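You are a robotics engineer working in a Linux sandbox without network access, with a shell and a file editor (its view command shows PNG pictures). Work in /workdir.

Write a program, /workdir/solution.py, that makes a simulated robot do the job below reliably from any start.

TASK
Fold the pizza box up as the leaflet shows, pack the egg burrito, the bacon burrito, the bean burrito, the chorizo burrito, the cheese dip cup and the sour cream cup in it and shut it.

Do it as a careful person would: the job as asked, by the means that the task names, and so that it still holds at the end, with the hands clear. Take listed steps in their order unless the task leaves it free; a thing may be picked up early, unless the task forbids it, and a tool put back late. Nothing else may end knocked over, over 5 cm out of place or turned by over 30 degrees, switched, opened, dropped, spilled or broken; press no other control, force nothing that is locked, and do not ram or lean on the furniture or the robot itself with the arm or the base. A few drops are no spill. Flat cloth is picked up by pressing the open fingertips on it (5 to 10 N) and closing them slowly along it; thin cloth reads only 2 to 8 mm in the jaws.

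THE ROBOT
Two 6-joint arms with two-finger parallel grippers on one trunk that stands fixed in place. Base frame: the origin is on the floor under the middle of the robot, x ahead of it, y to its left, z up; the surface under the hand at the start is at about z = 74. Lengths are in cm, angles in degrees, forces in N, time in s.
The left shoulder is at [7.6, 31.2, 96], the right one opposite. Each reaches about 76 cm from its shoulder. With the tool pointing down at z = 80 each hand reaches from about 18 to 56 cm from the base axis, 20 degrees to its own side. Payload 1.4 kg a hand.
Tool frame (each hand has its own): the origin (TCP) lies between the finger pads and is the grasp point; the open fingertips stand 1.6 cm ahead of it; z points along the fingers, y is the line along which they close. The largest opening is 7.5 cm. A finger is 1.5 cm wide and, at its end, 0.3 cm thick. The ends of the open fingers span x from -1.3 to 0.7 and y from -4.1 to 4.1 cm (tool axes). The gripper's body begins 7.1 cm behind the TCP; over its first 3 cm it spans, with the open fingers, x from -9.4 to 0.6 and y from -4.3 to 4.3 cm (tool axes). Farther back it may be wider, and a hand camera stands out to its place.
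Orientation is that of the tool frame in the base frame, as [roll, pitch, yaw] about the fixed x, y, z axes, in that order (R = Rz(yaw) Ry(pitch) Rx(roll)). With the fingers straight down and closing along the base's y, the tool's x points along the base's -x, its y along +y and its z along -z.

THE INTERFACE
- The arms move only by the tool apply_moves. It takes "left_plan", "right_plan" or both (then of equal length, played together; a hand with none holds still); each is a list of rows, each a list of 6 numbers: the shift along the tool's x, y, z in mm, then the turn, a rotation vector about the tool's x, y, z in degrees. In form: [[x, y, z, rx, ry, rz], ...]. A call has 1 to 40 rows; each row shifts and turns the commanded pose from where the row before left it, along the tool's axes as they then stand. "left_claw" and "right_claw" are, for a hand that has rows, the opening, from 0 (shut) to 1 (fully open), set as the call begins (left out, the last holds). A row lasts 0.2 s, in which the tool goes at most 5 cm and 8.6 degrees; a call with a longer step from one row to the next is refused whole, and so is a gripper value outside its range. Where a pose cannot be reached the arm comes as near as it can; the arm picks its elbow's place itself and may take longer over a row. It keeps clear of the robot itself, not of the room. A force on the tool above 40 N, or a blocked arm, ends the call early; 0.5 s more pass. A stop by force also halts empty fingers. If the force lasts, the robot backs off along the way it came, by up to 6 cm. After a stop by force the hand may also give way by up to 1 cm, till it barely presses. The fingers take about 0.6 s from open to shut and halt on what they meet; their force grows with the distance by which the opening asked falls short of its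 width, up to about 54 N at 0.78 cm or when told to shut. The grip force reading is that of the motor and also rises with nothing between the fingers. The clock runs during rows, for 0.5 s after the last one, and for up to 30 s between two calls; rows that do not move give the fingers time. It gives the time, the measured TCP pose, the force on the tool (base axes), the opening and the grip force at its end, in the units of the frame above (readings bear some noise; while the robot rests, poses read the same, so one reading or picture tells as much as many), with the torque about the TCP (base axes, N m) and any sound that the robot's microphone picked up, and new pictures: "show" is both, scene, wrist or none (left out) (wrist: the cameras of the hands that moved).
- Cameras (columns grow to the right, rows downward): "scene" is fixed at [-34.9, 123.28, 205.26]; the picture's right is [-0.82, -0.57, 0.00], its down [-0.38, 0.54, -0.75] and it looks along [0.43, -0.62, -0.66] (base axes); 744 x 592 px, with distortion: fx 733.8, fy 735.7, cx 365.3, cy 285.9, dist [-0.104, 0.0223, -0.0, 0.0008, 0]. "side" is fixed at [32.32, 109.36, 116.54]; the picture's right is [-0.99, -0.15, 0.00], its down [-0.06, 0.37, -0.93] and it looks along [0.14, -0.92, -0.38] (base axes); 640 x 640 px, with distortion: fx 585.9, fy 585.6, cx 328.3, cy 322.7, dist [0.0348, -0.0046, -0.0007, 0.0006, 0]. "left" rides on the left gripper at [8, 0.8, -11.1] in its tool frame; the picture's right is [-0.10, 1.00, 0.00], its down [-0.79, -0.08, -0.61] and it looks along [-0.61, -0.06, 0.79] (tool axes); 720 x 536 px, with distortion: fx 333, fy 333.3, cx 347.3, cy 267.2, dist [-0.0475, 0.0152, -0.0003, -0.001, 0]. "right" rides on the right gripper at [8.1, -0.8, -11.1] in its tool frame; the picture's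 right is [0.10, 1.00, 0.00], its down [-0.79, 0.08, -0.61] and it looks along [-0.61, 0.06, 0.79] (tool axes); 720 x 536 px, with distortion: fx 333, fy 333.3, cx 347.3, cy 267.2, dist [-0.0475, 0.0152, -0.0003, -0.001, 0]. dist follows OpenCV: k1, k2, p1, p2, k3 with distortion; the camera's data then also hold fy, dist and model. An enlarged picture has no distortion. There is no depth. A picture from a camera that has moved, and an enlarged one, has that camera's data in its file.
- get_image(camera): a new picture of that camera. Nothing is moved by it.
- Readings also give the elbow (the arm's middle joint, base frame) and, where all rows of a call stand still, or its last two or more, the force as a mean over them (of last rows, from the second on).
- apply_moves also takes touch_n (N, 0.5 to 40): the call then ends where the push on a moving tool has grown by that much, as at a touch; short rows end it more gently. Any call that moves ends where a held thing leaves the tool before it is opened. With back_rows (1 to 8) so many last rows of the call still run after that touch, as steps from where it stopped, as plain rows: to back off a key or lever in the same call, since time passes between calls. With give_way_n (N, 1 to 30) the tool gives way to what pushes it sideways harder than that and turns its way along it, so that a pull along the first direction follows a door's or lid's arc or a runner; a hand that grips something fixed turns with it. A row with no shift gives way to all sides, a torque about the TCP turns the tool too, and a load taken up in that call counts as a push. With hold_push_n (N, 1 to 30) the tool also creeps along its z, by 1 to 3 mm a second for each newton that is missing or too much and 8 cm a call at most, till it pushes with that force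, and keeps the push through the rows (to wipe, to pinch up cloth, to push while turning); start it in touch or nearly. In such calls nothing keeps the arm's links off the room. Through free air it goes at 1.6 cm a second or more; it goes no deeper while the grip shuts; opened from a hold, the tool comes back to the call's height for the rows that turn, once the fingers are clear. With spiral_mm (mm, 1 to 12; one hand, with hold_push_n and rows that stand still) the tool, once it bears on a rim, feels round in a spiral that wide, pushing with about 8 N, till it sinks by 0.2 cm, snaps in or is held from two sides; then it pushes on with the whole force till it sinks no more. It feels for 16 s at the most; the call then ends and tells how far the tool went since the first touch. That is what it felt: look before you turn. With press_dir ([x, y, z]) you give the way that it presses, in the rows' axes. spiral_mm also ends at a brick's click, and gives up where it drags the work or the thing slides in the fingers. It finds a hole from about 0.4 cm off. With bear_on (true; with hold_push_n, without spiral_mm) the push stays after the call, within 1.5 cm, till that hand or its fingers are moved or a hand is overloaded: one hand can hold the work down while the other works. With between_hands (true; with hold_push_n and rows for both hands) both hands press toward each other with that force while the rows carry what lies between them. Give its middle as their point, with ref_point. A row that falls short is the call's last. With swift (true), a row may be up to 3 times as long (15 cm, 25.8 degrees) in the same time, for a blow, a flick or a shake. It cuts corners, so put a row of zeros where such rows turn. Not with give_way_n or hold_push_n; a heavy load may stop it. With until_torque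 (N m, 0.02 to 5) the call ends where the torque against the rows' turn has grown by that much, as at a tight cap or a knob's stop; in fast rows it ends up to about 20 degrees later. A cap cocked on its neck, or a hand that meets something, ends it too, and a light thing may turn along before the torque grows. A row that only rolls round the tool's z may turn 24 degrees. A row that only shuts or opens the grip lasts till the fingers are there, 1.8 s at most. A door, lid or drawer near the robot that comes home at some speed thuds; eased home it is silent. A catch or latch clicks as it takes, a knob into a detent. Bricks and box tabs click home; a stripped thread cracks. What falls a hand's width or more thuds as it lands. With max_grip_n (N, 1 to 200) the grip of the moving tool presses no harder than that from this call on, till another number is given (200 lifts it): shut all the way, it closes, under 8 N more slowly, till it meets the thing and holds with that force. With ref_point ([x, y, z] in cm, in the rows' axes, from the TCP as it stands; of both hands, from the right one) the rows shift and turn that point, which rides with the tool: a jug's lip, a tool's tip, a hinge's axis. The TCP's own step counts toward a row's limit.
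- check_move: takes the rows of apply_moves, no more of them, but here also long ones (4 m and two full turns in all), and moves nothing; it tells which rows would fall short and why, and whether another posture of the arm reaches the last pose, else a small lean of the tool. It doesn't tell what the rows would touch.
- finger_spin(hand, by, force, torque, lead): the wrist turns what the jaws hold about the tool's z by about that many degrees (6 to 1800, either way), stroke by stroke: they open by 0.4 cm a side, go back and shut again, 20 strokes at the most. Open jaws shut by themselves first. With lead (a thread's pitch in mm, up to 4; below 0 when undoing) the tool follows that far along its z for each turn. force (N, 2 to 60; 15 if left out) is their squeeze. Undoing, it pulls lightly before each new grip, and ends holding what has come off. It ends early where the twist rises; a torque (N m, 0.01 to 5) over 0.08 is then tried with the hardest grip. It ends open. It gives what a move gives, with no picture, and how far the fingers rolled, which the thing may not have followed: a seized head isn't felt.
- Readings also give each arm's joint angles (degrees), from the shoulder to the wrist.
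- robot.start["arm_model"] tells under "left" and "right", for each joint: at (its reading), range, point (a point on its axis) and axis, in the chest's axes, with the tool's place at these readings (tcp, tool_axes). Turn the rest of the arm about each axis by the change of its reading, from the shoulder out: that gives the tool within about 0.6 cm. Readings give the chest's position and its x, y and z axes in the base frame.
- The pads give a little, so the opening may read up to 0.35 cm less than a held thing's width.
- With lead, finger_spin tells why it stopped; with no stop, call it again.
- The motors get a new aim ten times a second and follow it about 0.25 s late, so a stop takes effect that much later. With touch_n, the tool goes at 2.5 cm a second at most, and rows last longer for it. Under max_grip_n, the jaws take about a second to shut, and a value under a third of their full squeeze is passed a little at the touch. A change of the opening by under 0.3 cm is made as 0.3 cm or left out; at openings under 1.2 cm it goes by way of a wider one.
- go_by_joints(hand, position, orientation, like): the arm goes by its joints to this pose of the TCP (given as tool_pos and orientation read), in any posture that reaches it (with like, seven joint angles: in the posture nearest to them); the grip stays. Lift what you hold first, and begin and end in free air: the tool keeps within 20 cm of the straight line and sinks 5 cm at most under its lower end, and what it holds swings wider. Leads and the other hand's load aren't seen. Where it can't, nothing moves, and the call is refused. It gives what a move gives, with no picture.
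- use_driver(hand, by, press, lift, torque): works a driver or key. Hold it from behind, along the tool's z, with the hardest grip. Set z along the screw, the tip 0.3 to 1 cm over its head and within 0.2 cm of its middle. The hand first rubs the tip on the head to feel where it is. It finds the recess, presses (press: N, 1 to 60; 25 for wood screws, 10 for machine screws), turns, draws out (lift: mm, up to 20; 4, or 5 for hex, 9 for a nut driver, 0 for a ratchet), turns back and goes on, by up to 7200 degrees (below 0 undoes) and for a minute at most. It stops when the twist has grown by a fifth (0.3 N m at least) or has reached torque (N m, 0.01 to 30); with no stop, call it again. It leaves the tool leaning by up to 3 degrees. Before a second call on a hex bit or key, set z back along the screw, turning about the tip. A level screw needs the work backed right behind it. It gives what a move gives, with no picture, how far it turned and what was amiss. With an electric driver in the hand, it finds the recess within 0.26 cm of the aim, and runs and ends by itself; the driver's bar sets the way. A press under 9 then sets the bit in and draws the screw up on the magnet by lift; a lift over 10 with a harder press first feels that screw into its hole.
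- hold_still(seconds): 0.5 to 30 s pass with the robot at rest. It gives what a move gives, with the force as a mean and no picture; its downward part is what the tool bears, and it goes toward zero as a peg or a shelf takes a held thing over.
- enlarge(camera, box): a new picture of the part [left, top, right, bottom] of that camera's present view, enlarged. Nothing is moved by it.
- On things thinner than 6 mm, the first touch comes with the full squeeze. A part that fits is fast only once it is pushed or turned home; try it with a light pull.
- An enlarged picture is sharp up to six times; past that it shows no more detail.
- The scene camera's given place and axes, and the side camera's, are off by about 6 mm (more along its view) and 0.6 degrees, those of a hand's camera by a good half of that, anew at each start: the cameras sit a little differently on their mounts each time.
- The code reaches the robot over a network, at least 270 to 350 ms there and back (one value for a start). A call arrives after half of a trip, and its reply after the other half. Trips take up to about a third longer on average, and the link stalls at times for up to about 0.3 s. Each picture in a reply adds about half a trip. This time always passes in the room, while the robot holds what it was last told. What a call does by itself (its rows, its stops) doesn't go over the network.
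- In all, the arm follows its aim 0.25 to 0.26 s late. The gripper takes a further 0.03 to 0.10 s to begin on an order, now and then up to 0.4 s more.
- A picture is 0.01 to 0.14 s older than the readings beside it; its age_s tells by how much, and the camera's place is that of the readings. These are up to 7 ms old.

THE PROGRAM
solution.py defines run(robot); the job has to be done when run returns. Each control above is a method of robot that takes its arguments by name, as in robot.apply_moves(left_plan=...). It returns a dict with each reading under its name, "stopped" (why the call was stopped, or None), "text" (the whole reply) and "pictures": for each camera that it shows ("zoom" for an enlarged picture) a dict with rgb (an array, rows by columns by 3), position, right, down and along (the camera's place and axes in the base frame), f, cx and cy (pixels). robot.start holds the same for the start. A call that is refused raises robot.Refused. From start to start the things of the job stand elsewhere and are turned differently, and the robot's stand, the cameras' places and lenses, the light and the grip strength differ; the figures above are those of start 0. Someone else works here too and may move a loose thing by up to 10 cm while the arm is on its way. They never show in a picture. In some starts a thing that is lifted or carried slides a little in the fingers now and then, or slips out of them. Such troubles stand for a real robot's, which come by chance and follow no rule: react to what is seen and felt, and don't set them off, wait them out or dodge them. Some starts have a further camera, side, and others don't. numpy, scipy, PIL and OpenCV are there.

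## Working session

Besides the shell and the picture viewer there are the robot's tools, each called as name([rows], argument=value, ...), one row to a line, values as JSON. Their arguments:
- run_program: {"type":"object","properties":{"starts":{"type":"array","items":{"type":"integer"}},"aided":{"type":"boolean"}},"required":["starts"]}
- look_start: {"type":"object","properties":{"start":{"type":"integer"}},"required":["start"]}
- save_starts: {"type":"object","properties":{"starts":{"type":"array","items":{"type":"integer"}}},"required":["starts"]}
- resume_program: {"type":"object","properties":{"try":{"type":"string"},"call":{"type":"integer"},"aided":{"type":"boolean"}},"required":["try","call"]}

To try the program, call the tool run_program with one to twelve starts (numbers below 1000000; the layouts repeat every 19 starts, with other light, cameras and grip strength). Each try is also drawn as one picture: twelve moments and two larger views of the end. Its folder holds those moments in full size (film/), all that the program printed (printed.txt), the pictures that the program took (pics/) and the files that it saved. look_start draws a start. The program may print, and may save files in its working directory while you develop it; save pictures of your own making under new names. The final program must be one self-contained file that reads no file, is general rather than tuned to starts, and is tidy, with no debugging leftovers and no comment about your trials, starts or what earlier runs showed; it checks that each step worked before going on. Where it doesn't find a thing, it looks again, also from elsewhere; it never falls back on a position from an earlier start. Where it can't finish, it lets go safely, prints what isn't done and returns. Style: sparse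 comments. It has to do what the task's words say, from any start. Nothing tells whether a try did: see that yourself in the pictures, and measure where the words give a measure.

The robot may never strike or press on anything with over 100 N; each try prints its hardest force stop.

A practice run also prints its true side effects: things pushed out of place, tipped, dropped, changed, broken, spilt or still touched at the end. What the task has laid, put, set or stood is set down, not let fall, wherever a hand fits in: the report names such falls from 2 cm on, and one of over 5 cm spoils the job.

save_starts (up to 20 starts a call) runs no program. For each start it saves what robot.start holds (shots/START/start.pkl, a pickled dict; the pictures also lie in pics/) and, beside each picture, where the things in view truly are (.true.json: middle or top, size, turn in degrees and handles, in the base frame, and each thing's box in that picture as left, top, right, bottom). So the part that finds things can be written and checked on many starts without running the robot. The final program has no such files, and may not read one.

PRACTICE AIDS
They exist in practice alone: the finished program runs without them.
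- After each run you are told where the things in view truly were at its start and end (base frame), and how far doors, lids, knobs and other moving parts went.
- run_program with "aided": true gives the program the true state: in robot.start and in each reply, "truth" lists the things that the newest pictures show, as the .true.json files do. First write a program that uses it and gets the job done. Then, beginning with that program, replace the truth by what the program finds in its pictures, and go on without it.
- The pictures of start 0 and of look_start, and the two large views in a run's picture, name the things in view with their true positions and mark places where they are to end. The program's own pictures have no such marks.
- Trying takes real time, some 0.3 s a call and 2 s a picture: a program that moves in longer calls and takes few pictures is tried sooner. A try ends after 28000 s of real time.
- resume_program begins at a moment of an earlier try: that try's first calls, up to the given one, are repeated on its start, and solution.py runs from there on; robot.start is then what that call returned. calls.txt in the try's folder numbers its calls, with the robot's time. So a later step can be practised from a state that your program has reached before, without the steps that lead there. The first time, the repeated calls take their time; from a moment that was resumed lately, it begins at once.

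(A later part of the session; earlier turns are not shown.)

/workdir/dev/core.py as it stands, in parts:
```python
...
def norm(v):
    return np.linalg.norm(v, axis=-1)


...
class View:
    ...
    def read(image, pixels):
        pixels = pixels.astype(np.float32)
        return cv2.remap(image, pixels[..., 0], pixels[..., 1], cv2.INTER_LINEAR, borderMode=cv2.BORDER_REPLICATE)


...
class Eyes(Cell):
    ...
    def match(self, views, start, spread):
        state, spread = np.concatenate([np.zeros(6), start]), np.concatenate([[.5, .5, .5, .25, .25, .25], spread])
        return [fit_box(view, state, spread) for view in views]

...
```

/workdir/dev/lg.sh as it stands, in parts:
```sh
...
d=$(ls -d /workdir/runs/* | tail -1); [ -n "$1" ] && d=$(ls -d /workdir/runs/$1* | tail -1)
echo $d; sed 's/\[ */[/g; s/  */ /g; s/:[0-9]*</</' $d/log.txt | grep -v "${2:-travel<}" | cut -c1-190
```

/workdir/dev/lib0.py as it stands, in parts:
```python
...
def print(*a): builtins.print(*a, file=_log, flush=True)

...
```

```bash
cd /workdir; cat > /tmp/f.py <<'EOF'
import re,glob,sys
import numpy as np
for d in sorted(glob.glob('/workdir/runs/08[03]_start*')):
    T=open(d+'/text.txt').read(); R={}
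    for m in re.finditer(r'^# (\d+) \w+ (.*?)(?=^# \d+ |\Z)',T,re.S|re.M):
        f=re.search(r'right_contact_force: \[(.*?)\]',m.group(2))
        if f: R[int(m.group(1))]=(np.array([float(x) for x in f.group(1).split(',')]),m.group(2))
    out=[]
    for l in open(d+'/log.txt'):
        m=re.match(r'#(\d+) (lock_front|set_grip:\d+<lock_front)\S* r tip=\[(.*?)\].*w=([\d.]+)',l)
        if m:
            f,t=R[int(m.group(1))]; z=m.group(3).split()[2]
            out.append(f"{np.linalg.norm(f):.0f}@{z}"+('s' if 'set_' in l else '')+'c'*t.count('click')+(f'{f}' if np.linalg.norm(f)>30 and len(sys.argv)>1 else ''))
        if 'passed its limit' in l: out.append('STOP')
    if out: print(d.split('/')[-1],' '.join(out))
EOF
python3 /tmp/f.py x | cut -c1-420
```

```text
080_start1 7@2.9 3@2.9 16@2.7 23@2.6 28@2.2 29@2.2s 3@2.8 3@2.8 17@2.6 24@2.5 31@2.2[ 2.4 -0.6 31.1] 30@2.scc 6@2.5 5@2.5 16@2.4 23@2.3 28@2. 27@2.1s 4@2.5 3@2.5 14@2.3 23@2.2 31@1.8[ 1.4 -1.4 30.7] 31@1.9s[ 1.4 -3.2 30.4] 3@2.5 3@2.5 15@2.3 22@2.2 32@1.8[ 3.4 -0.1 31.6] 33@1.9s[ 0.7 -2.7 32.8]
080_start10 5@4. 1@4.1 19@3.6 23@2.7 28@2.6 27@2.3scc
080_start12 3@3.3 5@3.2 14@3. 24@2.8 28@2.7 29@2.6s 3@3.1 3@3.1 16@2.8 23@2.7 31@2.3[ 1.8 -3.5 30.9] 29@2.2scc
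080_start13 10@3.3 10@3.3 19@2.2 20@1.6 26@1.5 26@1.5s 8@2.8 9@2.8 14@1.8 19@1.6 27@1.3 27@1.3s 7@2.8 8@2.8 12@1.7 19@1.6 28@1.2 28@1.2s
080_start15 5@3.9 8@3. 11@3.7
080_start18 2@3.5 3@3.4 16@2.8 21@2.5 27@2.3 26@2.2scc
080_start3 STOP STOP 6@4. 6@4. 19@3.8 24@3. 29@2.8 30@2.7s 3@3.2 3@3.2 16@3. 22@2.8 31@2.4[ 0.3  0.  30.7] 31@2.3scc[-1.3 -0.8 31.1]
080_start4 7@3.4 1@3.4 15@3. 22@2.7 28@2.3 29@2.4s 1@3. 1@3. 15@2.6 23@2.5 29@2.1 29@2.scc
080_start5 STOP 4@3.1 1@3.1 16@3. 23@2.6 30@2.4 29@2.4s 2@2.7 4@2.7 14@2.6 22@2.5 32@2.2[ 7.6  1.2 31.2] 31@2.1scc[ 1.  -0.6 31.4]
080_start6 STOP 6@3.2 1@3.2 15@2.6 21@2.5 27@2.3 29@2.3s 2@2.8 2@2.8 16@2.5 23@2.4 29@2. 28@1.8scc
080_start8 5@3.8 3@3.9 16@3. 22@2.6 28@2.5 29@2.4s 2@3. 3@3. 16@2.6 22@2.5 30@2.1 28@2.scc
083_start19 7@3.3 2@3.3 16@3. 24@2.8 29@2.5 29@2.3s 3@2.8 2@2.8 16@2.4 22@2.3 29@2. 28@1.8scc
083_start22 7@3.6 4@3.6 20@3.4 26@3.3 STOP 11@5.1 11@5.1 23@4.9 30@4.8[10.4 -1.7 28.4] 35@4.6[11.  -0.3 33.6] 36@4.5s[12.4  0.2 34. ] 9@5.3 8@5.3 25@5. 32@4.7[ 9.8  0.6 30.3] STOP 6@3.1 1@3.1 15@2.9 22@2.7 29@2.5 27@2.3scc
083_start26 5@3.6 4@3.6 19@3.5 25@3.4 31@3.1[11.7 -0.4 29. ] STOP 9@4.9 9@4.8 21@4.7 30@4.5[ 9.6 -1.5 28.9] 35@4.3[11.5 -1.3 33.1] 36@4.3s[12.2 -2.4 33.6] 6@4.9 6@4.8 23@4.6 31@4.4[ 9.5 -2.9 29.1] STOP 6@2.9 3@3. 16@2.8 22@2.7 27@2.5 28@2.4s 4@2.7 3@2.7 15@2.6 23@2.5 32@2.2[ 6.1  0.3 31.4] 29@2.1scc
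083_start30 2@3. 1@2.9 16@2.8 23@2.7 30@2.5 28@2.3s 2@2.5cc 2@2.5 13@2.4 21@2.3 30@1.9[ 3.8  0.1 30.2] 30@1.8s[ 1.5 -1.9 30.2]
083_start31 8@3.3 3@3.3 20@3.1 24@3. 31@2.9[12.8  1.3 28.5] 30@2.5s 2@3. 3@3. 16@2.7 24@2.6 32@2.3[ 9.1  0.3 31. ] 30@2.1scc
083_start32 3@3.7 3@3.7 17@3.5 26@3.3 32@3.1[12.4  2.9 29.9] STOP 8@4.8 7@4.8 24@4.6 29@4.5 37@4.1[13.2  1.9 34.1] 35@4.1s[12.9  1.6 32.8] 8@4.7 7@4.6 21@4.3 24@3.1 31@2.7[ 8.9  2.7 29.7] 30@2.4scc[ 3.6 -0.9 29.8]
083_start33 7@3.6 4@3.6 18@3.4 25@3.3 32@3.[12.1  0.3 29.2] 28@2.4s 3@2.8 3@2.8 15@2.5 23@2.4 30@2. 28@1.9scc
083_start34 5@3. 2@3.1 15@2.8 22@2.6 28@2.4 28@2.3s 5@2.9 3@2.9 16@2.6 22@2.5 30@2.1[ 0.5  0.3 30. ] 29@2.scc
083_start36 STOP 6@3.7 1@3.7 17@3.5 24@3.2 29@2.8 27@2.5scc
083_start37 4@3.4 4@3.4 17@3.1 22@2.9 30@2.8 28@2.2s 4@2.9 1@2.9 13@2.5 21@2.4 28@1.9 27@1.7scc
```

```bash
cd /workdir; dev/lg 083_start37 270:999 'STEP|LOOK|PRINT|TXT|STOP|GAVE|spot' | sed -e 's/b=\[[^]]*\]//' -e 's/fs=[0-9]* ns=[0-9]* ffe=[0-9]* //' | cut -c1-250
```

```text
== 083_start37
#282 LOOK r [(191, 32), (301, 72), (338, 10)] [36.9 1.4 7.8]  nfe=89 nbe=-3 front=45 top=5 | TRUE [36.9 2.2 10. ] t0 ns=84 ffe=76 nfe=81 front=44
STEP locking the front wall #282 t=725 cpu=99
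 TXT 315 ['heard: click, click']
#325 LOOK r [(409, 7), (211, 3)] [37.1 1.5 7.7]  nfe=89 nbe=-3 front=88 top=88 inner=88 | TRUE [36.9 2.2 10. ] t0 ns=89 ffe=90 nfe=90 nbe=-4 front=90 top=83 inner=96
STEP folding the near back ear #325 t=832 cpu=106
 spot [38. 4. 0.]
#334 LOOK l [(229, 2), (316, 3)] [37.8 2.6 1.4]  nfe=90 nbe=-3 front=90 top=90 inner=90 | TRUE [37.6 3.9 3. ] t0 fs=89 ns=89 ffe=90 nfe=90 nbe=-4 front=90 top=82 inner=98
 spot [38. 7. 0.]
#339 LOOK l [(224, 2), (279, 18)] [37.5 6.8 0.2]  nfe=90 nbe=-4 front=90 top=90 inner=90 | TRUE [37.4 7.9 2. ] t0 fs=89 ns=89 ffe=90 nfe=90 front=90 top=82 inner=99
#359 LOOK l [(212, 5), (367, 21)] [38.1 7. -0.9]  nfe=90 nbe=87 front=90 top=90 inner=90 | TRUE [37.6 8.1 0. ] t0 fs=89 ns=90 ffe=90 nfe=90 nbe=92 front=90 top=82 inner=99
STEP folding the far back ear #359 t=937 cpu=116
 spot [38. 0. 8.]
#364 LOOK l [(233, 1), (270, 3)] [37.7 0.6 8.1]  nfe=90 nbe=86 front=90 top=90 inner=90 | TRUE [37.4 1.7 9. ] t0 fs=89 ns=90 ffe=90 nfe=90 nbe=92 front=90 top=82 inner=99
#384 LOOK l [(252, 2), (250, 2)] [38.9 0.6 9.6]  fbe=86 nfe=90 nbe=86 front=90 top=90 inner=90 | TRUE [38.8 1.7 11. ] t0 fs=89 ns=90 ffe=90 fbe=77 nfe=90 front=90 top=81 inner=100
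STEP raising the back wall #384 t=1004 cpu=122
 spot [39. -11. 8.]
#389 LOOK l [(241, 5), (306, 7)] [39. -11.2 8.3]  fbe=82 nfe=90 nbe=85 front=90 top=90 inner=90 | TRUE [39.1 -9.8 10. ] t0 fs=89 ns=90 ffe=90 fbe=77 nfe=90 front=90 top=81 inner=100
#399 LOOK l [(254, 39), (329, 46)] [38.8 -11.6 7.9]  fbe=82 nfe=90 nbe=85 front=90 top=90 inner=90 back=9 lid=2 | TRUE [39. -10.2 10. ] t0 fs=89 ns=90 ffe=90 fbe=77 nfe=90 front=90 top=80 inner=100
STEP folding the near wing #399 t=1061 cpu=134
 spot [36. -15. -8.]
#406 LOOK l [(217, 59), (251, 68), (244, 35)] [36.1 -14.9 -6.6]  fbe=77 nfe=90 nbe=81 front=90 top=90 inner=90 back=10 lid=2 | TRUE [36.2 -13.6 -6. ] t0 fs=89 ns=90 ffe=90 nfe=90 nbe=92 front=90 top=80 inner=100
 spot [36. -15. -8.]
#411 LOOK l [(241, 25), (289, 52)] [35.7 -15. -7.9]  fbe=77 nfe=90 nbe=81 front=90 top=90 inner=90 back=9 lid=2 | TRUE [36. -13.7 -6. ] t0 fs=89 ns=90 ffe=90 fbe=77 nfe=90 front=90 top=80 inner=101 lid=16
#424 LOOK l [(278, 19), (293, 12)] [36.5 -14.7 -9.2]  fbe=79 nfe=90 nbe=81 front=90 top=90 inner=90 back=5 lid=2 nw=58 | TRUE [36.4 -13.7 -8. ] t0 fs=89 ns=90 ffe=90 fbe=77 nfe=90 front=90 top=80 inner=101
STEP folding the far wing #424 t=1134 cpu=146
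 spot [39. -11. 8.]
#429 LOOK l [(240, 29), (357, 33)] [38.8 -11.7 7.2]  fbe=80 nfe=90 nbe=81 front=90 top=90 inner=90 back=6 lid=2 nw=59 | TRUE [38.9 -10.5 8. ] t0 fs=89 ns=90 ffe=90 fbe=77 nfe=90 front=90 top=79 inner=101 lid=9
#441 LOOK l [(309, 21), (251, 25)] [38.5 -12.2 9.1]  fbe=80 nfe=90 nbe=81 front=90 top=90 inner=90 back=5 lid=2 fw=45 nw=59 | TRUE [38.6 -10.9 10. ] t0 fs=89 ns=90 ffe=90 fbe=77 nfe=90 front=90 top=79 inner=101 fw=54
STEP folding the flap #441 t=1184 cpu=152
 spot [39. -15. 0.]
#446 LOOK l [(267, 30), (367, 15)] [38.8 -14.7 1.1]  fbe=79 nfe=90 nbe=81 front=90 top=90 inner=90 back=6 lid=2 fw=45 nw=58 | TRUE [38.9 -13.2 2. ] t0 fs=89 ns=90 ffe=90 fbe=77 nfe=90 front=90 top=79 inner=101
#458 LOOK l [(363, 29), (295, 19)] [39. -14.3 0.4]  fbe=79 nfe=90 nbe=81 front=90 top=90 inner=90 back=6 lid=2 fw=46 nw=57 flap=58 | TRUE [39. -13.2 2. ] t0 fs=89 ns=90 ffe=90 fbe=77 nfe=90 front=90 top=79 inner=101
 spot [39. -11. 0.]
#463 LOOK l [(224, 53), (348, 23)] [38.9 -11.8 -0.3]  fbe=79 nfe=90 nbe=80 front=90 top=90 inner=90 back=6 lid=2 fw=46 nw=59 flap=57 | TRUE [38.7 -10.4 1. ] t0 fs=89 ns=90 ffe=90 fbe=77 nfe=90 front=90 top=79 inner=102 nw=56
STEP squaring the wings #468 t=1256 cpu=161
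#504 LOOK l [(427, 16), (320, 4)] [38.6 -11.5 -0.3]  fbe=78 nfe=90 nbe=80 front=90 top=90 inner=90 lid=2 fw=54 nw=97 flap=55 | TRUE [38.7 -10.4 1. ] t0 ns=89 fbe=77 nfe=90 nbe=92 front=90 top=78 inner=101 fw=54 nw=96 flap=58
STEP squaring the wings #504 t=1355 cpu=181
 spot [39. -8. 6.]
#517 LOOK r [(402, 17), (346, 22)] [39.3 -9.2 5.3]  fbe=79 nfe=90 nbe=80 front=90 top=90 inner=90 lid=2 fw=55 nw=97 flap=55 | TRUE [39.6 -8.1 7. ] t0 fs=89 ns=89 ffe=90 nfe=90 nbe=91 front=90 top=76 inner=103 lid=3 nw=96 flap=58
#549 LOOK l [(341, 4), (377, 30)] [39.6 -9.3 6.1]  fbe=79 nfe=90 nbe=80 front=90 top=90 inner=90 lid=2 fw=94 nw=98 flap=54 | TRUE [39.6 -8.1 7. ] t0 ns=89 fbe=78 nfe=90 nbe=91 front=90 top=76 inner=103 fw=93 nw=96 flap=58
STEP raising the back wall #549 t=1506 cpu=305
 spot [39. -11. 0.]
#559 LOOK l [(268, 0), (233, 1)] [38.8 -11.8 0.9]  fbe=81 nfe=90 nbe=78 front=90 top=90 inner=90 lid=2 fw=91 nw=96 flap=54 | TRUE [39.2 -10.6 3. ] t0 fs=89 ns=89 ffe=90 nfe=90 nbe=91 front=90 top=76 inner=105 nw=96
#569 LOOK l [(373, 15), (392, 27)] [39.1 -12.6 1.1]  fbe=80 nfe=90 nbe=78 front=90 top=90 inner=90 back=4 lid=2 fw=95 nw=96 flap=59 | TRUE [39.3 -11.2 3. ] t0 fs=89 ns=89 ffe=90 fbe=78 nfe=90 front=90 top=75 inner=105
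STEP raising the back wall #569 t=1579 cpu=321
 spot [39. -11. 0.]
#574 LOOK l [(365, 16), (384, 27)] [39. -11.1 0.3]  fbe=78 nfe=90 nbe=78 front=90 top=90 inner=90 back=5 lid=2 fw=95 nw=96 flap=59 | TRUE [39.1 -9.9 2. ] t0 fs=89 ns=89 ffe=90 fbe=78 nfe=90 front=90 top=75 inner=105
#584 LOOK l [(361, 15), (404, 18)] [38.9 -11.5 0.4]  fbe=77 nfe=90 nbe=78 front=90 top=90 inner=90 back=3 lid=2 fw=94 nw=96 flap=62 | TRUE [39.1 -10.1 2. ] t0 fs=89 ns=89 ffe=90 fbe=78 nfe=90 front=90 top=74 inner=106
STEP raising the back wall #584 t=1637 cpu=336
 spot [39. -11. 0.]
#589 LOOK l [(360, 15), (392, 24)] [39.1 -11.1 0.3]  fbe=77 nfe=90 nbe=78 front=90 top=90 inner=90 back=4 lid=2 fw=94 nw=96 flap=63 | TRUE [39.1 -9.8 2. ] t0 fs=89 ns=89 ffe=90 fbe=78 nfe=90 front=90 top=74 inner=106
#599 LOOK l [(364, 14), (393, 26)] [39. -11.3 0.4]  fbe=77 nfe=90 nbe=78 front=90 top=90 inner=90 back=3 lid=2 fw=95 nw=97 flap=53 | TRUE [39.2 -10. 2. ] t0 fs=88 ns=89 ffe=90 fbe=78 nfe=90 front=90 top=74 inner=106
STEP raising the back wall #599 t=1694 cpu=351
 spot [39. -11. 0.]
#604 LOOK l [(262, 2), (271, 28)] [39.3 -11. 0.5]  fbe=79 nfe=90 nbe=78 front=90 top=90 inner=90 back=4 lid=2 fw=94 nw=95 flap=53 | TRUE [39.2 -9.9 2. ] t0 fs=88 ns=89 ffe=90 nfe=90 nbe=91 front=90 top=74 inner=106 lid=7
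#614 LOOK l [(267, 2), (272, 33)] [39.2 -11.4 0.6]  fbe=79 nfe=90 nbe=79 front=90 top=90 inner=90 back=3 lid=2 fw=93 nw=95 flap=55 | TRUE [39.2 -10.1 2. ] t0 fs=88 ns=89 ffe=90 nfe=90 nbe=91 front=90 top=73 inner=107 lid=6
GAVE UP raising the back wall #614
```

View /workdir/runs/083_start37/film.png

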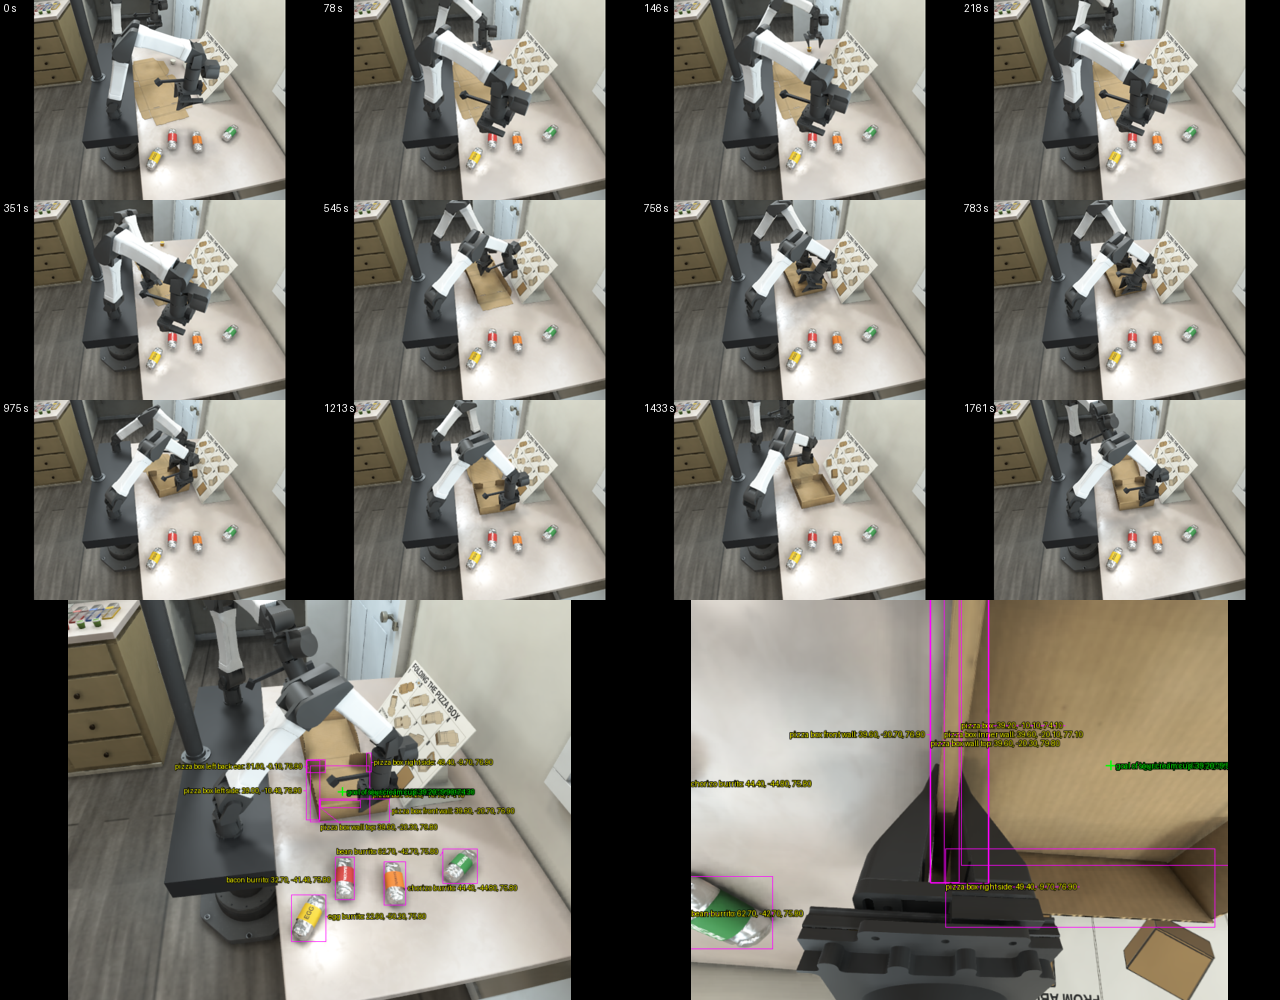

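```bash
cd /workdir; dev/lg 083_start37 339:399 '' | cut -c1-170 | grep -v choose; echo; grep -h "LOOK" runs/083_start*/log.txt | grep -c . ; for d in runs/08[03]_start*; do echo -n "$d: "; awk '/STEP raising the back/{print last; exit} /LOOK/{last=$0}' $d/log.txt | grep -oE '(fbe|nbe)=[0-9]+|TRUE' | tr '\n' ' '; awk '/STEP raising the back/{f=1} f&&/LOOK/{n++; if(n==2){print; exit}}' $d/log.txt | grep -oE '(back|lid|fbe|nbe)=[0-9]+|TRUE' | tr '\n' ' '; echo; done
```

```text
== 083_start37
#339 LOOK l [(224, 2), (279, 18)] [37.5 6.8 0.2] b=[-0. 0. -0.1] fs=90 ns=90 ffe=90 nfe=90 nbe=-4 front=90 top=90 inner=90 | TRUE [37.4 7.9 2. ] t0 fs=89 ns=89 ffe=90 nfe
#341 AIM l [(124, 27)] [37.5 7.5 -0.4] b=[-0. -0. -0.1] fs=90 ns=90 ffe=90 fbe=-3 nfe=90 nbe=-2 front=90 top=90 inner=90 | TRUE [37.4 7.9 2. ] t0 fs=89 ffe=90 nfe=90 nbe=
#342 pinch_fold<back_ear l tip=[-10.5 14.3 2.7] F=[-0.2 0.6 3.5] w=4.50 g=0
#343 pinch_fold<back_ear l tip=[-10.4 14.5 2.5] F=[-0.7 0.8 6. ] w=0.23 g=22
#344 pinch_fold<back_ear l tip=[-7.2 6. 2.8] F=[-0.7 1.2 1.8] w=0.26 g=22
#345 pinch_fold<back_ear l tip=[-5.2 10.8 2.7] F=[-1.3 -0.1 2.5] w=0.23 g=23
#346 set_grip<pinch_fold l tip=[-5.4 10.9 2.7] F=[-1. -0.2 1.6] w=2.55 g=0
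#347 pinch_fold<back_ear l tip=[-5.9 11.2 7.9] F=[-0.5 -0.6 0. ] w=2.55 g=0
#349 AIM l [(127, 51)] [37.6 6.9 -0.9] b=[-0. 0. 0.1] fs=90 ns=90 ffe=90 nfe=90 nbe=82 front=90 top=90 inner=90 | TRUE [37.5 8.1 1. ] t0 fs=89 ffe=90 nfe=90 nbe=76 front=
#350 squeeze_ear<back_ear l tip=[-9.6 15.8 2.5] F=[-0.4 -1.1 2.7] w=6.97 g=0
#351 squeeze_ear<back_ear l tip=[-9.1 9. 2.6] F=[-0.2 -0.8 1.9] w=6.97 g=0
#352 squeeze_ear<back_ear l tip=[-9.2 7.6 2.6] F=[-0.6 -0.7 2.5] w=4.50 g=0
#353 squeeze_ear<back_ear l tip=[-9.4 8.1 2.6] F=[-0.4 0.3 2. ] w=1.20 g=0
#354 squeeze_ear<back_ear l tip=[-9.4 15.6 2.7] F=[-0.4 -0.5 0.9] w=6.97 g=0
#355 squeeze_ear<back_ear l tip=[-9.6 15.8 9. ] F=[-0.3 -0.5 -0.1] w=6.97 g=0
#359 LOOK l [(212, 5), (367, 21)] [38.1 7. -0.9] b=[-0. 0. -0.2] fs=90 ns=90 ffe=90 nfe=90 nbe=87 front=90 top=90 inner=90 | TRUE [37.6 8.1 0. ] t0 fs=89 ns=90 ffe=90 nfe
STEP folding the far back ear #359 t=937 cpu=116
 spot [38. 0. 8.]
#360 carry<bring r tip=[3.1 -16.1 1.8] F=[0.6 -0.6 -7.7] w=0.91 g=23
#364 LOOK l [(233, 1), (270, 3)] [37.7 0.6 8.1] b=[0. -0. 0.2] fs=90 ns=90 ffe=90 nfe=90 nbe=86 front=90 top=90 inner=90 | TRUE [37.4 1.7 9. ] t0 fs=89 ns=90 ffe=90 nfe=9
#366 AIM l [(226, 7)] [37.6 0.9 8.2] b=[0. -0. -0.1] fs=90 ns=90 ffe=90 nfe=90 nbe=86 front=90 top=90 inner=90 | TRUE [37.4 1.7 9. ] t0 fs=89 ffe=90 nfe=90 front=90 top=8
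#367 pinch_fold<back_ear l tip=[10.3 14.3 2.8] F=[-0.3 -0.2 0.4] w=4.47 g=0
#368 pinch_fold<back_ear l tip=[10.3 14.3 2.7] F=[-0.4 -0.3 0.9] w=0.26 g=22
#369 pinch_fold<back_ear l tip=[7.3 7.6 2.9] F=[0.8 -2.1 2.3] w=0.44 g=24
#370 pinch_fold<back_ear l tip=[6.5 11. 3. ] F=[-0. -0.4 -0.3] w=0.26 g=20
#371 set_grip<pinch_fold l tip=[6.5 10.9 3. ] F=[-0. -0.3 -0.2] w=2.44 g=0
#372 pinch_fold<back_ear l tip=[7. 10.9 7.5] F=[0.1 -0.2 1.2] w=2.44 g=0
#374 AIM l [(207, 38)] [38.7 0.6 10.1] b=[-0.1 0. -0. ] fs=90 ns=90 ffe=90 fbe=82 nfe=90 nbe=86 front=90 top=90 inner=90 | TRUE [38.7 1.6 12. ] t0 fs=89 ffe=90 fbe=67 nfe
#375 squeeze_ear<back_ear l tip=[9.5 14.7 2.6] F=[-0.1 0.3 0.4] w=7.02 g=0
#376 squeeze_ear<back_ear l tip=[9.8 8.1 2.9] F=[0.2 -0.5 0.2] w=7.02 g=0
#377 squeeze_ear<back_ear l tip=[9.9 6.8 2.9] F=[0.1 -0.4 0.1] w=4.52 g=0
#378 squeeze_ear<back_ear l tip=[9.9 7.4 2.7] F=[0.1 0.6 0.3] w=1.25 g=0
#379 squeeze_ear<back_ear l tip=[9.4 14.6 2.5] F=[0.3 0.5 0.8] w=7.02 g=0
#380 squeeze_ear<back_ear l tip=[9.5 14.6 8.7] F=[-0.1 0.6 0.8] w=7.02 g=0
#384 LOOK l [(252, 2), (250, 2)] [38.9 0.6 9.6] b=[-0. 0. -0.] fs=90 ns=90 ffe=90 fbe=86 nfe=90 nbe=86 front=90 top=90 inner=90 | TRUE [38.8 1.7 11. ] t0 fs=89 ns=90 ffe=
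STEP raising the back wall #384 t=1004 cpu=122
 spot [39. -11. 8.]
#385 carry<bring r tip=[-0.3 -21.5 1.6] F=[0.3 -0.2 -7.5] w=0.91 g=23
#389 LOOK l [(241, 5), (306, 7)] [39. -11.2 8.3] b=[-0. -0. -0.2] fs=90 ns=90 ffe=90 fbe=82 nfe=90 nbe=85 front=90 top=90 inner=90 | TRUE [39.1 -9.8 10. ] t0 fs=89 ns=90 
#391 raise_lid<logged r tip=[1.6 -10.9 1.8] F=[-0.2 1.2 -0.4] w=0.91 g=22
#392 raise_lid<logged l tip=[3.9 38.2 5.1] F=[0.2 -0.2 -0.2] w=0.00 g=37
#393 raise_lid<logged r tip=[1.5 -10.1 1.6] F=[0.4 0. -8.2] w=0.88 g=24
#394 raise_lid<logged l tip=[4. 10. 27.8] F=[-0.1 -0.4 -0. ] w=0.00 g=38
#395 raise_lid<logged l tip=[4.2 45.2 6.3] F=[-0.2 0.1 0.1] w=0.00 g=37
#399 LOOK l [(254, 39), (329, 46)] [38.8 -11.6 7.9] b=[-0. -0. -0.2] fs=90 ns=90 ffe=90 fbe=82 nfe=90 nbe=85 front=90 top=90 inner=90 back=9 lid=2 | TRUE [39. -10.2 10. ]
STEP folding the near wing #399 t=1061 cpu=134
 spot [36. -15. -8.]

343
runs/080_start1: fbe=88 nbe=87 TRUE fbe=91 nbe=92 fbe=87 nbe=86 back=20 lid=2 TRUE nbe=92 
runs/080_start10: fbe=87 nbe=87 TRUE nbe=92 fbe=87 nbe=86 back=19 lid=2 TRUE nbe=92 
runs/080_start12: fbe=88 nbe=86 TRUE fbe=92 fbe=87 nbe=85 back=20 lid=2 TRUE fbe=92 
runs/080_start13: 
runs/080_start15: 
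runs/080_start16: 
runs/080_start18: fbe=87 nbe=87 TRUE nbe=94 fbe=86 nbe=86 back=19 lid=2 TRUE 
runs/080_start3: 
runs/080_start4: fbe=86 nbe=88 TRUE nbe=92 fbe=86 nbe=86 back=19 lid=2 TRUE nbe=91 
runs/080_start5: fbe=89 nbe=89 TRUE nbe=91 fbe=87 nbe=88 back=19 lid=2 TRUE nbe=91 
runs/080_start6: fbe=87 nbe=88 TRUE nbe=91 fbe=88 nbe=86 back=19 lid=2 TRUE nbe=91 
runs/080_start8: fbe=86 nbe=87 TRUE nbe=92 fbe=86 nbe=87 back=19 lid=2 TRUE nbe=92 
runs/083_start19: fbe=88 nbe=85 TRUE fbe=93 fbe=88 nbe=84 back=20 lid=2 TRUE fbe=93 
runs/083_start22: fbe=85 nbe=82 TRUE fbe=91 fbe=86 nbe=81 back=18 lid=2 TRUE fbe=91 
runs/083_start26: fbe=86 nbe=87 TRUE fbe=92 fbe=87 nbe=86 back=19 lid=2 TRUE fbe=92 
runs/083_start28: 
runs/083_start30: fbe=86 nbe=88 TRUE fbe=83 fbe=85 nbe=86 back=19 lid=2 TRUE fbe=89 
runs/083_start31: fbe=88 nbe=83 TRUE fbe=92 fbe=87 nbe=82 back=19 lid=2 TRUE fbe=92 
runs/083_start32: fbe=87 nbe=83 TRUE fbe=92 fbe=84 nbe=82 back=18 lid=2 TRUE fbe=92 
runs/083_start33: fbe=86 nbe=84 TRUE fbe=91 fbe=84 nbe=82 back=19 lid=2 TRUE fbe=91 
runs/083_start34: fbe=87 nbe=85 TRUE fbe=92 fbe=87 nbe=82 back=20 lid=2 TRUE fbe=92 
runs/083_start35: 
runs/083_start36: fbe=88 nbe=81 TRUE fbe=91 fbe=87 nbe=79 back=19 lid=2 TRUE fbe=91 
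runs/083_start37: fbe=86 nbe=86 TRUE fbe=77 fbe=82 nbe=85 back=9 lid=2 TRUE fbe=77 
```

```bash
cd /workdir; cat dev/src/9_pack.py
```

```text
# ---------------------------------------------------------------- the food

# Where each thing goes in the box frame.
BERTHS = dict(zip(BURRITOS + CUPS, [(-2.9, 7.6), (-2.9, 3.), (-2.9, -1.6), (-2.9, -6.2), (6., 4.2), (6., -3.6)]))


def grasps(name):
    """Tool poses for taking and for setting down a thing that stands at the origin, and what speaks against each."""
    if name in BURRITOS:
        heading, pitch, roll = grid((0, 180), range(-54, 55, 6), range(-48, 49, 6))
    else:
        heading, pitch, roll = grid(range(0, 360, 10), range(-55, 56, 5), (0, -9, 9, -17, 17))
    R = turn(UP, heading) @ turn(U, roll) @ turn(V, pitch) @ DOWN
    middle = UP * (1.8 if name in BURRITOS else 2.4)
    depth = np.minimum(.8, (1.65 - 2 * sin(abs(roll))) / cos(roll)) if name in BURRITOS else 1 / cos(pitch)
    spot = TIP - np.outer(depth, UP)
    level = turn(UP, heading) @ turn(V, pitch) @ DOWN
    return touch(middle, R, spot), touch(middle, level, spot), (pitch / 30) ** 2 + (roll / (20 if name in BURRITOS else 8)) ** 2


def core_of(name):
    """The middles of balls that fill the thing."""
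    return np.outer((-3.5, 0, 3.5) if name in BURRITOS else (0,), U) + UP * 1.9


def graded(room, cost):
    return np.minimum(room, 1.5) - cost + np.where(room < 0, room * 10 - 30, 0)


class Packer(Lid):
    """Moving the food."""

    def taking(self, arm, name, spot):
        """The score of each grasp for taking the thing up at the spot."""
        holds, _, cost = grasps(name)
        grips = flat(*spot) @ holds
        ways = np.stack([grips @ pose(UP * -7), grips, pose(UP * 3) @ grips], 1)
        return graded(self.room(arm, ways, 6., skip=[name], free=0, others=[]).min(1), cost)

    def ease(self, name):
        return max(self.taking(arm, name, self.items[name]).max() for arm in self.arms)

    def setting(self, arm, name, rests, berth):
        """The score of each of the tool's poses for setting the thing down."""
        ways = pose(np.outer([8, .9] if berth else [4, 0], UP)) @ rests[:, None]
        skip = [name, *(self.packed if berth else ())]
        return graded(self.room(arm, ways, 4.7 if berth else 6., skip=skip, free=6 * berth, others=[]).min(1), 0)

    def transfer_plan(self, name, spots, berth):
        """The best hand, grasp, spot and last pose for moving the thing; earlier spots are preferred."""
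        (holds, rests, _), plans = grasps(name), []
        for arm in self.arms:
            taking = self.taking(arm, name, self.items[name])
            few = np.argsort(-taking)[:400]
            for i, spot in enumerate(spots if taking.max() > -60 else ()):
                for extra in (0, 180) if name in BURRITOS else range(0, 360, 45):
                    ends = flat(*spot + UP * extra) @ rests[few]
                    scores = taking[few] + self.setting(arm, name, ends, berth) - i * .1
                    plans.append((scores.max(), arm, holds[few[scores.argmax()]], spot, ends[scores.argmax()]))
        score, arm, *plan = max(plans, key=lambda one: one[0], default=(-99, self.right))
        return arm, *self.viable(arm, (score, plan))

    def recheck(self, arm, name):
        """Look at the thing from the hand that is about to take it."""
        view, known = self.view(arm), self.items[name]
        spot, like = find_item(view, name, known, 12, self.leaflet)
        change = np.array([*(spot - known)[:2], (spot[2] - known[2] + 90) % 180 - 90])
        line = unit(pos(view.camera()) - (*known[:2], TABLE + 3))
        if line[2] < .7 and like < (.3 if self.misses < 2 else .6):
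            return
        if like < .3 or norm(change / [1, 1, 8]) > 3:
            self.seek(name)
            raise Failed(f'the {name} has moved')
        if line[2] < .7:
            # A grazing view tells little about the distance.
            along = unit(line * [1, 1, 0])
            change -= along * (change @ along) * (1 - line[2] ** 2)
        self.items[name] = known + change

    def take(self, arm, name, hold):
        """Grip the thing. A hand that is rolled sets its lower finger on the table and slides it up to the thing."""
        self.travel(arm, flat(*self.items[name]) @ hold @ pose(UP * -7), 7.)
        arm.bias = np.zeros(3)
        self.recheck(arm, name)
        grip = flat(*self.items[name]) @ hold
        rolled = abs(grip[2, 1]) > .3
        across = grip[:3, 1] * np.sign(grip[2, 1]) * rolled
        outward = unit(across * [1, 1, 0])
        above = pose(across * 1.5 - outward * 1.8) @ grip @ pose(UP * -3.5)
        self.move(arm, above @ pose(UP * -.5), opening=7. if rolled else 6.2)
        self.settle(arm, above)
        self.move(arm, arm.goal @ pose(UP * 3.5), 6)
        if rolled:
            self.move(arm, pose(outward * 2.4) @ arm.goal, 6)
            self.move(arm, arm.pushing(pose(outward * .6) @ grip, -UP * 1.5), 5, 5.)
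        self.move(arm, arm.goal, 9, 0, 5.5)
        arm.load = np.column_stack([at(inverse(hold), core_of(name)), np.full(len(core_of(name)), 2.2)])

    def deliver(self, arm, end, berth):
        """Lift the held thing and lower it at its end pose. Tells whether it got there."""
        with suppress(Failed):
            if self.move(arm, pose(UP * 3.5 - arm.pose[:3, 2] * [5, 5, 0]) @ arm.pose, 6) and arm.opening > 3:
                self.travel(arm, pose(UP * (8 if berth else 3)) @ end)
                self.settle(arm, pose(UP * (3.9 if berth else 3.1)) @ (self.aim(arm, end) if berth else end))
                return arm.opening > 3 and self.move(arm, pose(UP * -3) @ arm.goal, 5)
        return False

    def transfer(self, name, spots, berth=False):
        if self.ease(name) < .5:
            self.seek(name)
        arm, hold, spot, end = self.transfer_plan(name, spots, berth)
        self.park(self.other(arm))
        self.take(arm, name, hold)
        source = self.items.pop(name)
        done = self.deliver(arm, end, berth)
        if not done and arm.opening > 3:
            self.deliver(arm, flat(*source) @ hold, False)
        arm.load, self.items[name] = None, spot if done else np.array([*pos(arm.pose)[:2], source[2]])
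        self.set_grip(arm, arm.opening + .7 if done and berth else 6.2)
        self.move(arm, pose(UP * 7) @ arm.goal, 4)
        if not done:
            self.seek(name)
            raise Failed(f'the {name} did not get to its place')
        return arm

    def work_blocks(self):
        """Where the card and the hands go while the box is folded."""
        blocks = [(flat(*spot) @ pose(V * 9.5), np.array([18, 33.5, 9])) for spot in np.linspace(self.spot, FLAT_SPOT, 4)]
        return blocks + [(flat(38, 9, 0), np.array([22, 39, 9]))]

    def in_the_way(self):
        return [name for name, spot in self.items.items()
                if min(block_gap(at(flat(*spot), core_of(name)), 2.2, block) for block in self.work_blocks()) < 0]

    def set_aside(self, name, blocks):
        """Move the thing to a free part of the table within easy reach, outside the blocks."""
        side = 1 if self.items[name][1] > 8 else -1
        spots = np.column_stack(grid(range(24, 60, 2), np.arange(20, 64, 2) * side, range(0, 180, 30 if name in BURRITOS else 180)))
        cores = at(flat(*spots.T)[:, None], core_of(name))
        gap = np.min([block_gap(cores, 2.2, block) for block in [self.leaflet, *self.item_blocks([name])]], 0)
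        outside = np.min([block_gap(cores, 2.2, block) for block in blocks], 0)
        x, y, _ = np.moveaxis(at(flat(*spots.T)[:, None], RING * 7.5) - GROUND[0, 0], -1, 0).round().astype(int)
        cost = (np.maximum(abs(norm(spots[:, :2] - (6, 30 * side)) - 40) - 5, 0) * .2 + norm(spots[:, :2] - self.items[name][:2]) * .04
                + np.maximum(4.5 - gap, 0) * 3 + np.maximum(1.5 - outside, 0) * 4
                + np.maximum(12 - self.bare[x, y].sum(1), 0) ** 2 * .5 + 100 * (gap < 1))
        self.transfer(name, spots[np.argsort(cost)[:12:2]])

    def clear_one(self):
        self.set_aside(max(self.in_the_way(), key=self.ease), self.work_blocks())

    def berth(self, name):
        return np.array([*at(self.box, np.array([*BERTHS[name], 0]))[:2], self.place[5]])

    def pack(self, name):
        """Put the thing in its berth; one that is hard to reach is first fetched nearer and taken anew."""
        if self.ease(name) < -1:
            self.set_aside(name, [(self.box @ pose(V * 9.5), np.array([15, 27, 9]))])
        arm = self.transfer(name, [self.berth(name)], True)
        if find_item(self.view(arm), name, self.items[name], 2.5, self.leaflet)[1] < .1:
            self.seek(name)
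        if norm((self.items[name] - self.berth(name))[:2]) < 2.5:
            self.packed.append(name)
```

```bash
cd /workdir; for s in 31 32 34 26 30 36; do grep -n -B7 -A1 "did not get\|cup: the left hand has no room" runs/083_start$s/log.txt | grep -E "transfer|PRINT|TXT|PUT|choose" | sed -e 's/ \+/ /g' -e 's/:[0-9]*</</' -e 's/^[0-9]*[-:]//' | cut -c1-170; echo; done | head -90
```

```text
#83 set_grip<transfer:1885 r tip=[-14.7 -38.8 4.1] F=[0.2 0. 0.1] w=6.18 g=0
#84 transfer<transfer:114 r tip=[-14.8 -38.7 10.8] F=[0.1 0. 0.8] w=6.18 g=0
#88 PUT bean burrito [ 45.4 -36.8 152. ] | TRUE [45.7, -36.2, 75.8] -31.0 t0
PRINT clearing the table: the bean burrito did not get to its place

 TXT 90 ['stopped in row 6 (right hand): the held thing left the tool; the commanded pose is now the measured one']
#90 deliver<transfer:1881 r tip=[ 23.4 -18.7 4.2] F=[0. 0. 0.] w=2.81 g=0 STOP
#91 set_grip<transfer:1885 r tip=[ 23.5 -18.8 4.4] F=[ 0. 0.2 -0.6] w=6.16 g=0
#92 transfer<transfer:114 r tip=[ 23.3 -18.7 10.9] F=[-0.3 0.1 0.4] w=6.16 g=0
#96 PUT chorizo burrito [ 60.9 -24.9 154.9] | TRUE [60.7, -25.0, 75.8] 154.0 t0
PRINT clearing the table: the chorizo burrito did not get to its place
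 TXT 779 ['stopped in row 6 (right hand): the held thing left the tool; the commanded pose is now the measured one']
#779 deliver<transfer:1881 r tip=[ 5.2 -31.7 4.4] F=[0. 0. 0.] w=1.08 g=0 STOP
#780 set_grip<transfer:1885 r tip=[ 5.3 -31.7 4.4] F=[ 0. -0. -0.] w=6.18 g=0
#781 transfer<transfer:114 r tip=[ 5.2 -31.7 11.3] F=[-0.2 0.1 0.2] w=6.18 g=0
#785 PUT bean burrito [ 43. -42.8 93.3] | TRUE [43.3, -43.4, 75.8] -88.0 t0
PRINT packing the bean burrito: the bean burrito did not get to its place
#844 deliver<transfer:1881 l tip=[6.1 4.3 2.3] F=[ 0.1 0.3 -0.1] w=4.24 g=7
#845 set_grip<transfer:1885 l tip=[6. 4.4 1.9] F=[-0.2 0.1 0.9] w=4.94 g=0
#846 transfer<transfer:114 l tip=[6.2 4.3 9. ] F=[-0.3 -0. 1.1] w=4.94 g=0
#847 PUT cheese dip cup [44.6 -7. 0.4] | TRUE [44.5, -7.7, 76.0] 39.0 t0
#849 PUT sour cream cup [32. 54. 0.] | TRUE [32.4, 53.4, 75.7] -98.0 t0
PRINT packing the sour cream cup: the left hand has no room

 TXT 610 ['stopped in row 6 (right hand): the held thing left the tool; the commanded pose is now the measured one']
#610 deliver<transfer:1881 r tip=[ -0.9 -36.1 4.2] F=[0. 0. 0.] w=1.84 g=0 STOP
#611 set_grip<transfer:1885 r tip=[ -0.9 -35.9 4.2] F=[-0. -0.1 -0.1] w=6.22 g=0
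#612 transfer<transfer:114 r tip=[ -1.1 -35.9 11.2] F=[ 0.1 -0.1 0.1] w=6.22 g=0
#616 PUT bacon burrito [ 38.5 -47.6 20.8] | TRUE [38.1, -47.5, 75.8] 20.0 t0
PRINT packing the bacon burrito: the bacon burrito did not get to its place

#738 PUT bean burrito [ 34.5 -50.8 26.6] | TRUE [33.0, -51.0, 75.8] -150.0 t0
PRINT packing the bean burrito: the bean burrito did not get to its place
#795 deliver<transfer:1881 l tip=[6.2 3.9 2.3] F=[-0.1 0. -0. ] w=4.20 g=6
#796 set_grip<transfer:1885 l tip=[6.2 4. 2.2] F=[-0.1 0. 0.1] w=4.90 g=0
#797 transfer<transfer:114 l tip=[6.1 4.2 8.8] F=[-0.4 0.1 0.7] w=4.90 g=0
#798 PUT cheese dip cup [44.7 -7.2 0.1] | TRUE [43.7, -7.8, 76.0] -61.0 t0
#800 PUT sour cream cup [34. 52. 0.] | TRUE [34.2, 51.2, 75.7] 84.0 t0
PRINT packing the sour cream cup: the left hand has no room

 TXT 598 ['stopped in row 6 (right hand): the held thing left the tool; the commanded pose is now the measured one']
#599 set_grip<transfer:1885 r tip=[ 8.9 -20.3 6.8] F=[-0. 0.1 0. ] w=6.18 g=0
#600 transfer<transfer:114 r tip=[ 8.8 -20.4 13.6] F=[0.2 0.3 1. ] w=6.18 g=0
#604 PUT bacon burrito [ 49.2 -34.5 76.5] | TRUE [48.1, -33.5, 75.8] -105.0 t0
PRINT packing the bacon burrito: the bacon burrito did not get to its place

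#688 set_grip<transfer:1885 r tip=[ 2.5 -24.3 8.6] F=[-0. 0. -0.] w=6.16 g=0
#689 transfer<transfer:114 r tip=[ 2.4 -24.2 15.6] F=[-0.2 -0. -0.4] w=6.16 g=0
#695 PUT bacon burrito [ 39.2 -43.8 111.7] | TRUE [40.2, -43.0, 75.8] -63.0 t0
PRINT packing the bacon burrito: the bacon burrito did not get to its place
#728 set_grip<transfer:1885 r tip=[ 5.9 -34.3 9.1] F=[-0.1 0.1 -0.1] w=6.20 g=0
#729 transfer<transfer:114 r tip=[ 6.1 -34.3 16.5] F=[-0.4 0.2 -1.8] w=6.20 g=0
#735 PUT bean burrito [ 47.9 -52.2 -3.9] | TRUE [48.5, -51.5, 75.8] -6.0 t0
PRINT packing the bean burrito: the bean burrito did not get to its place
```

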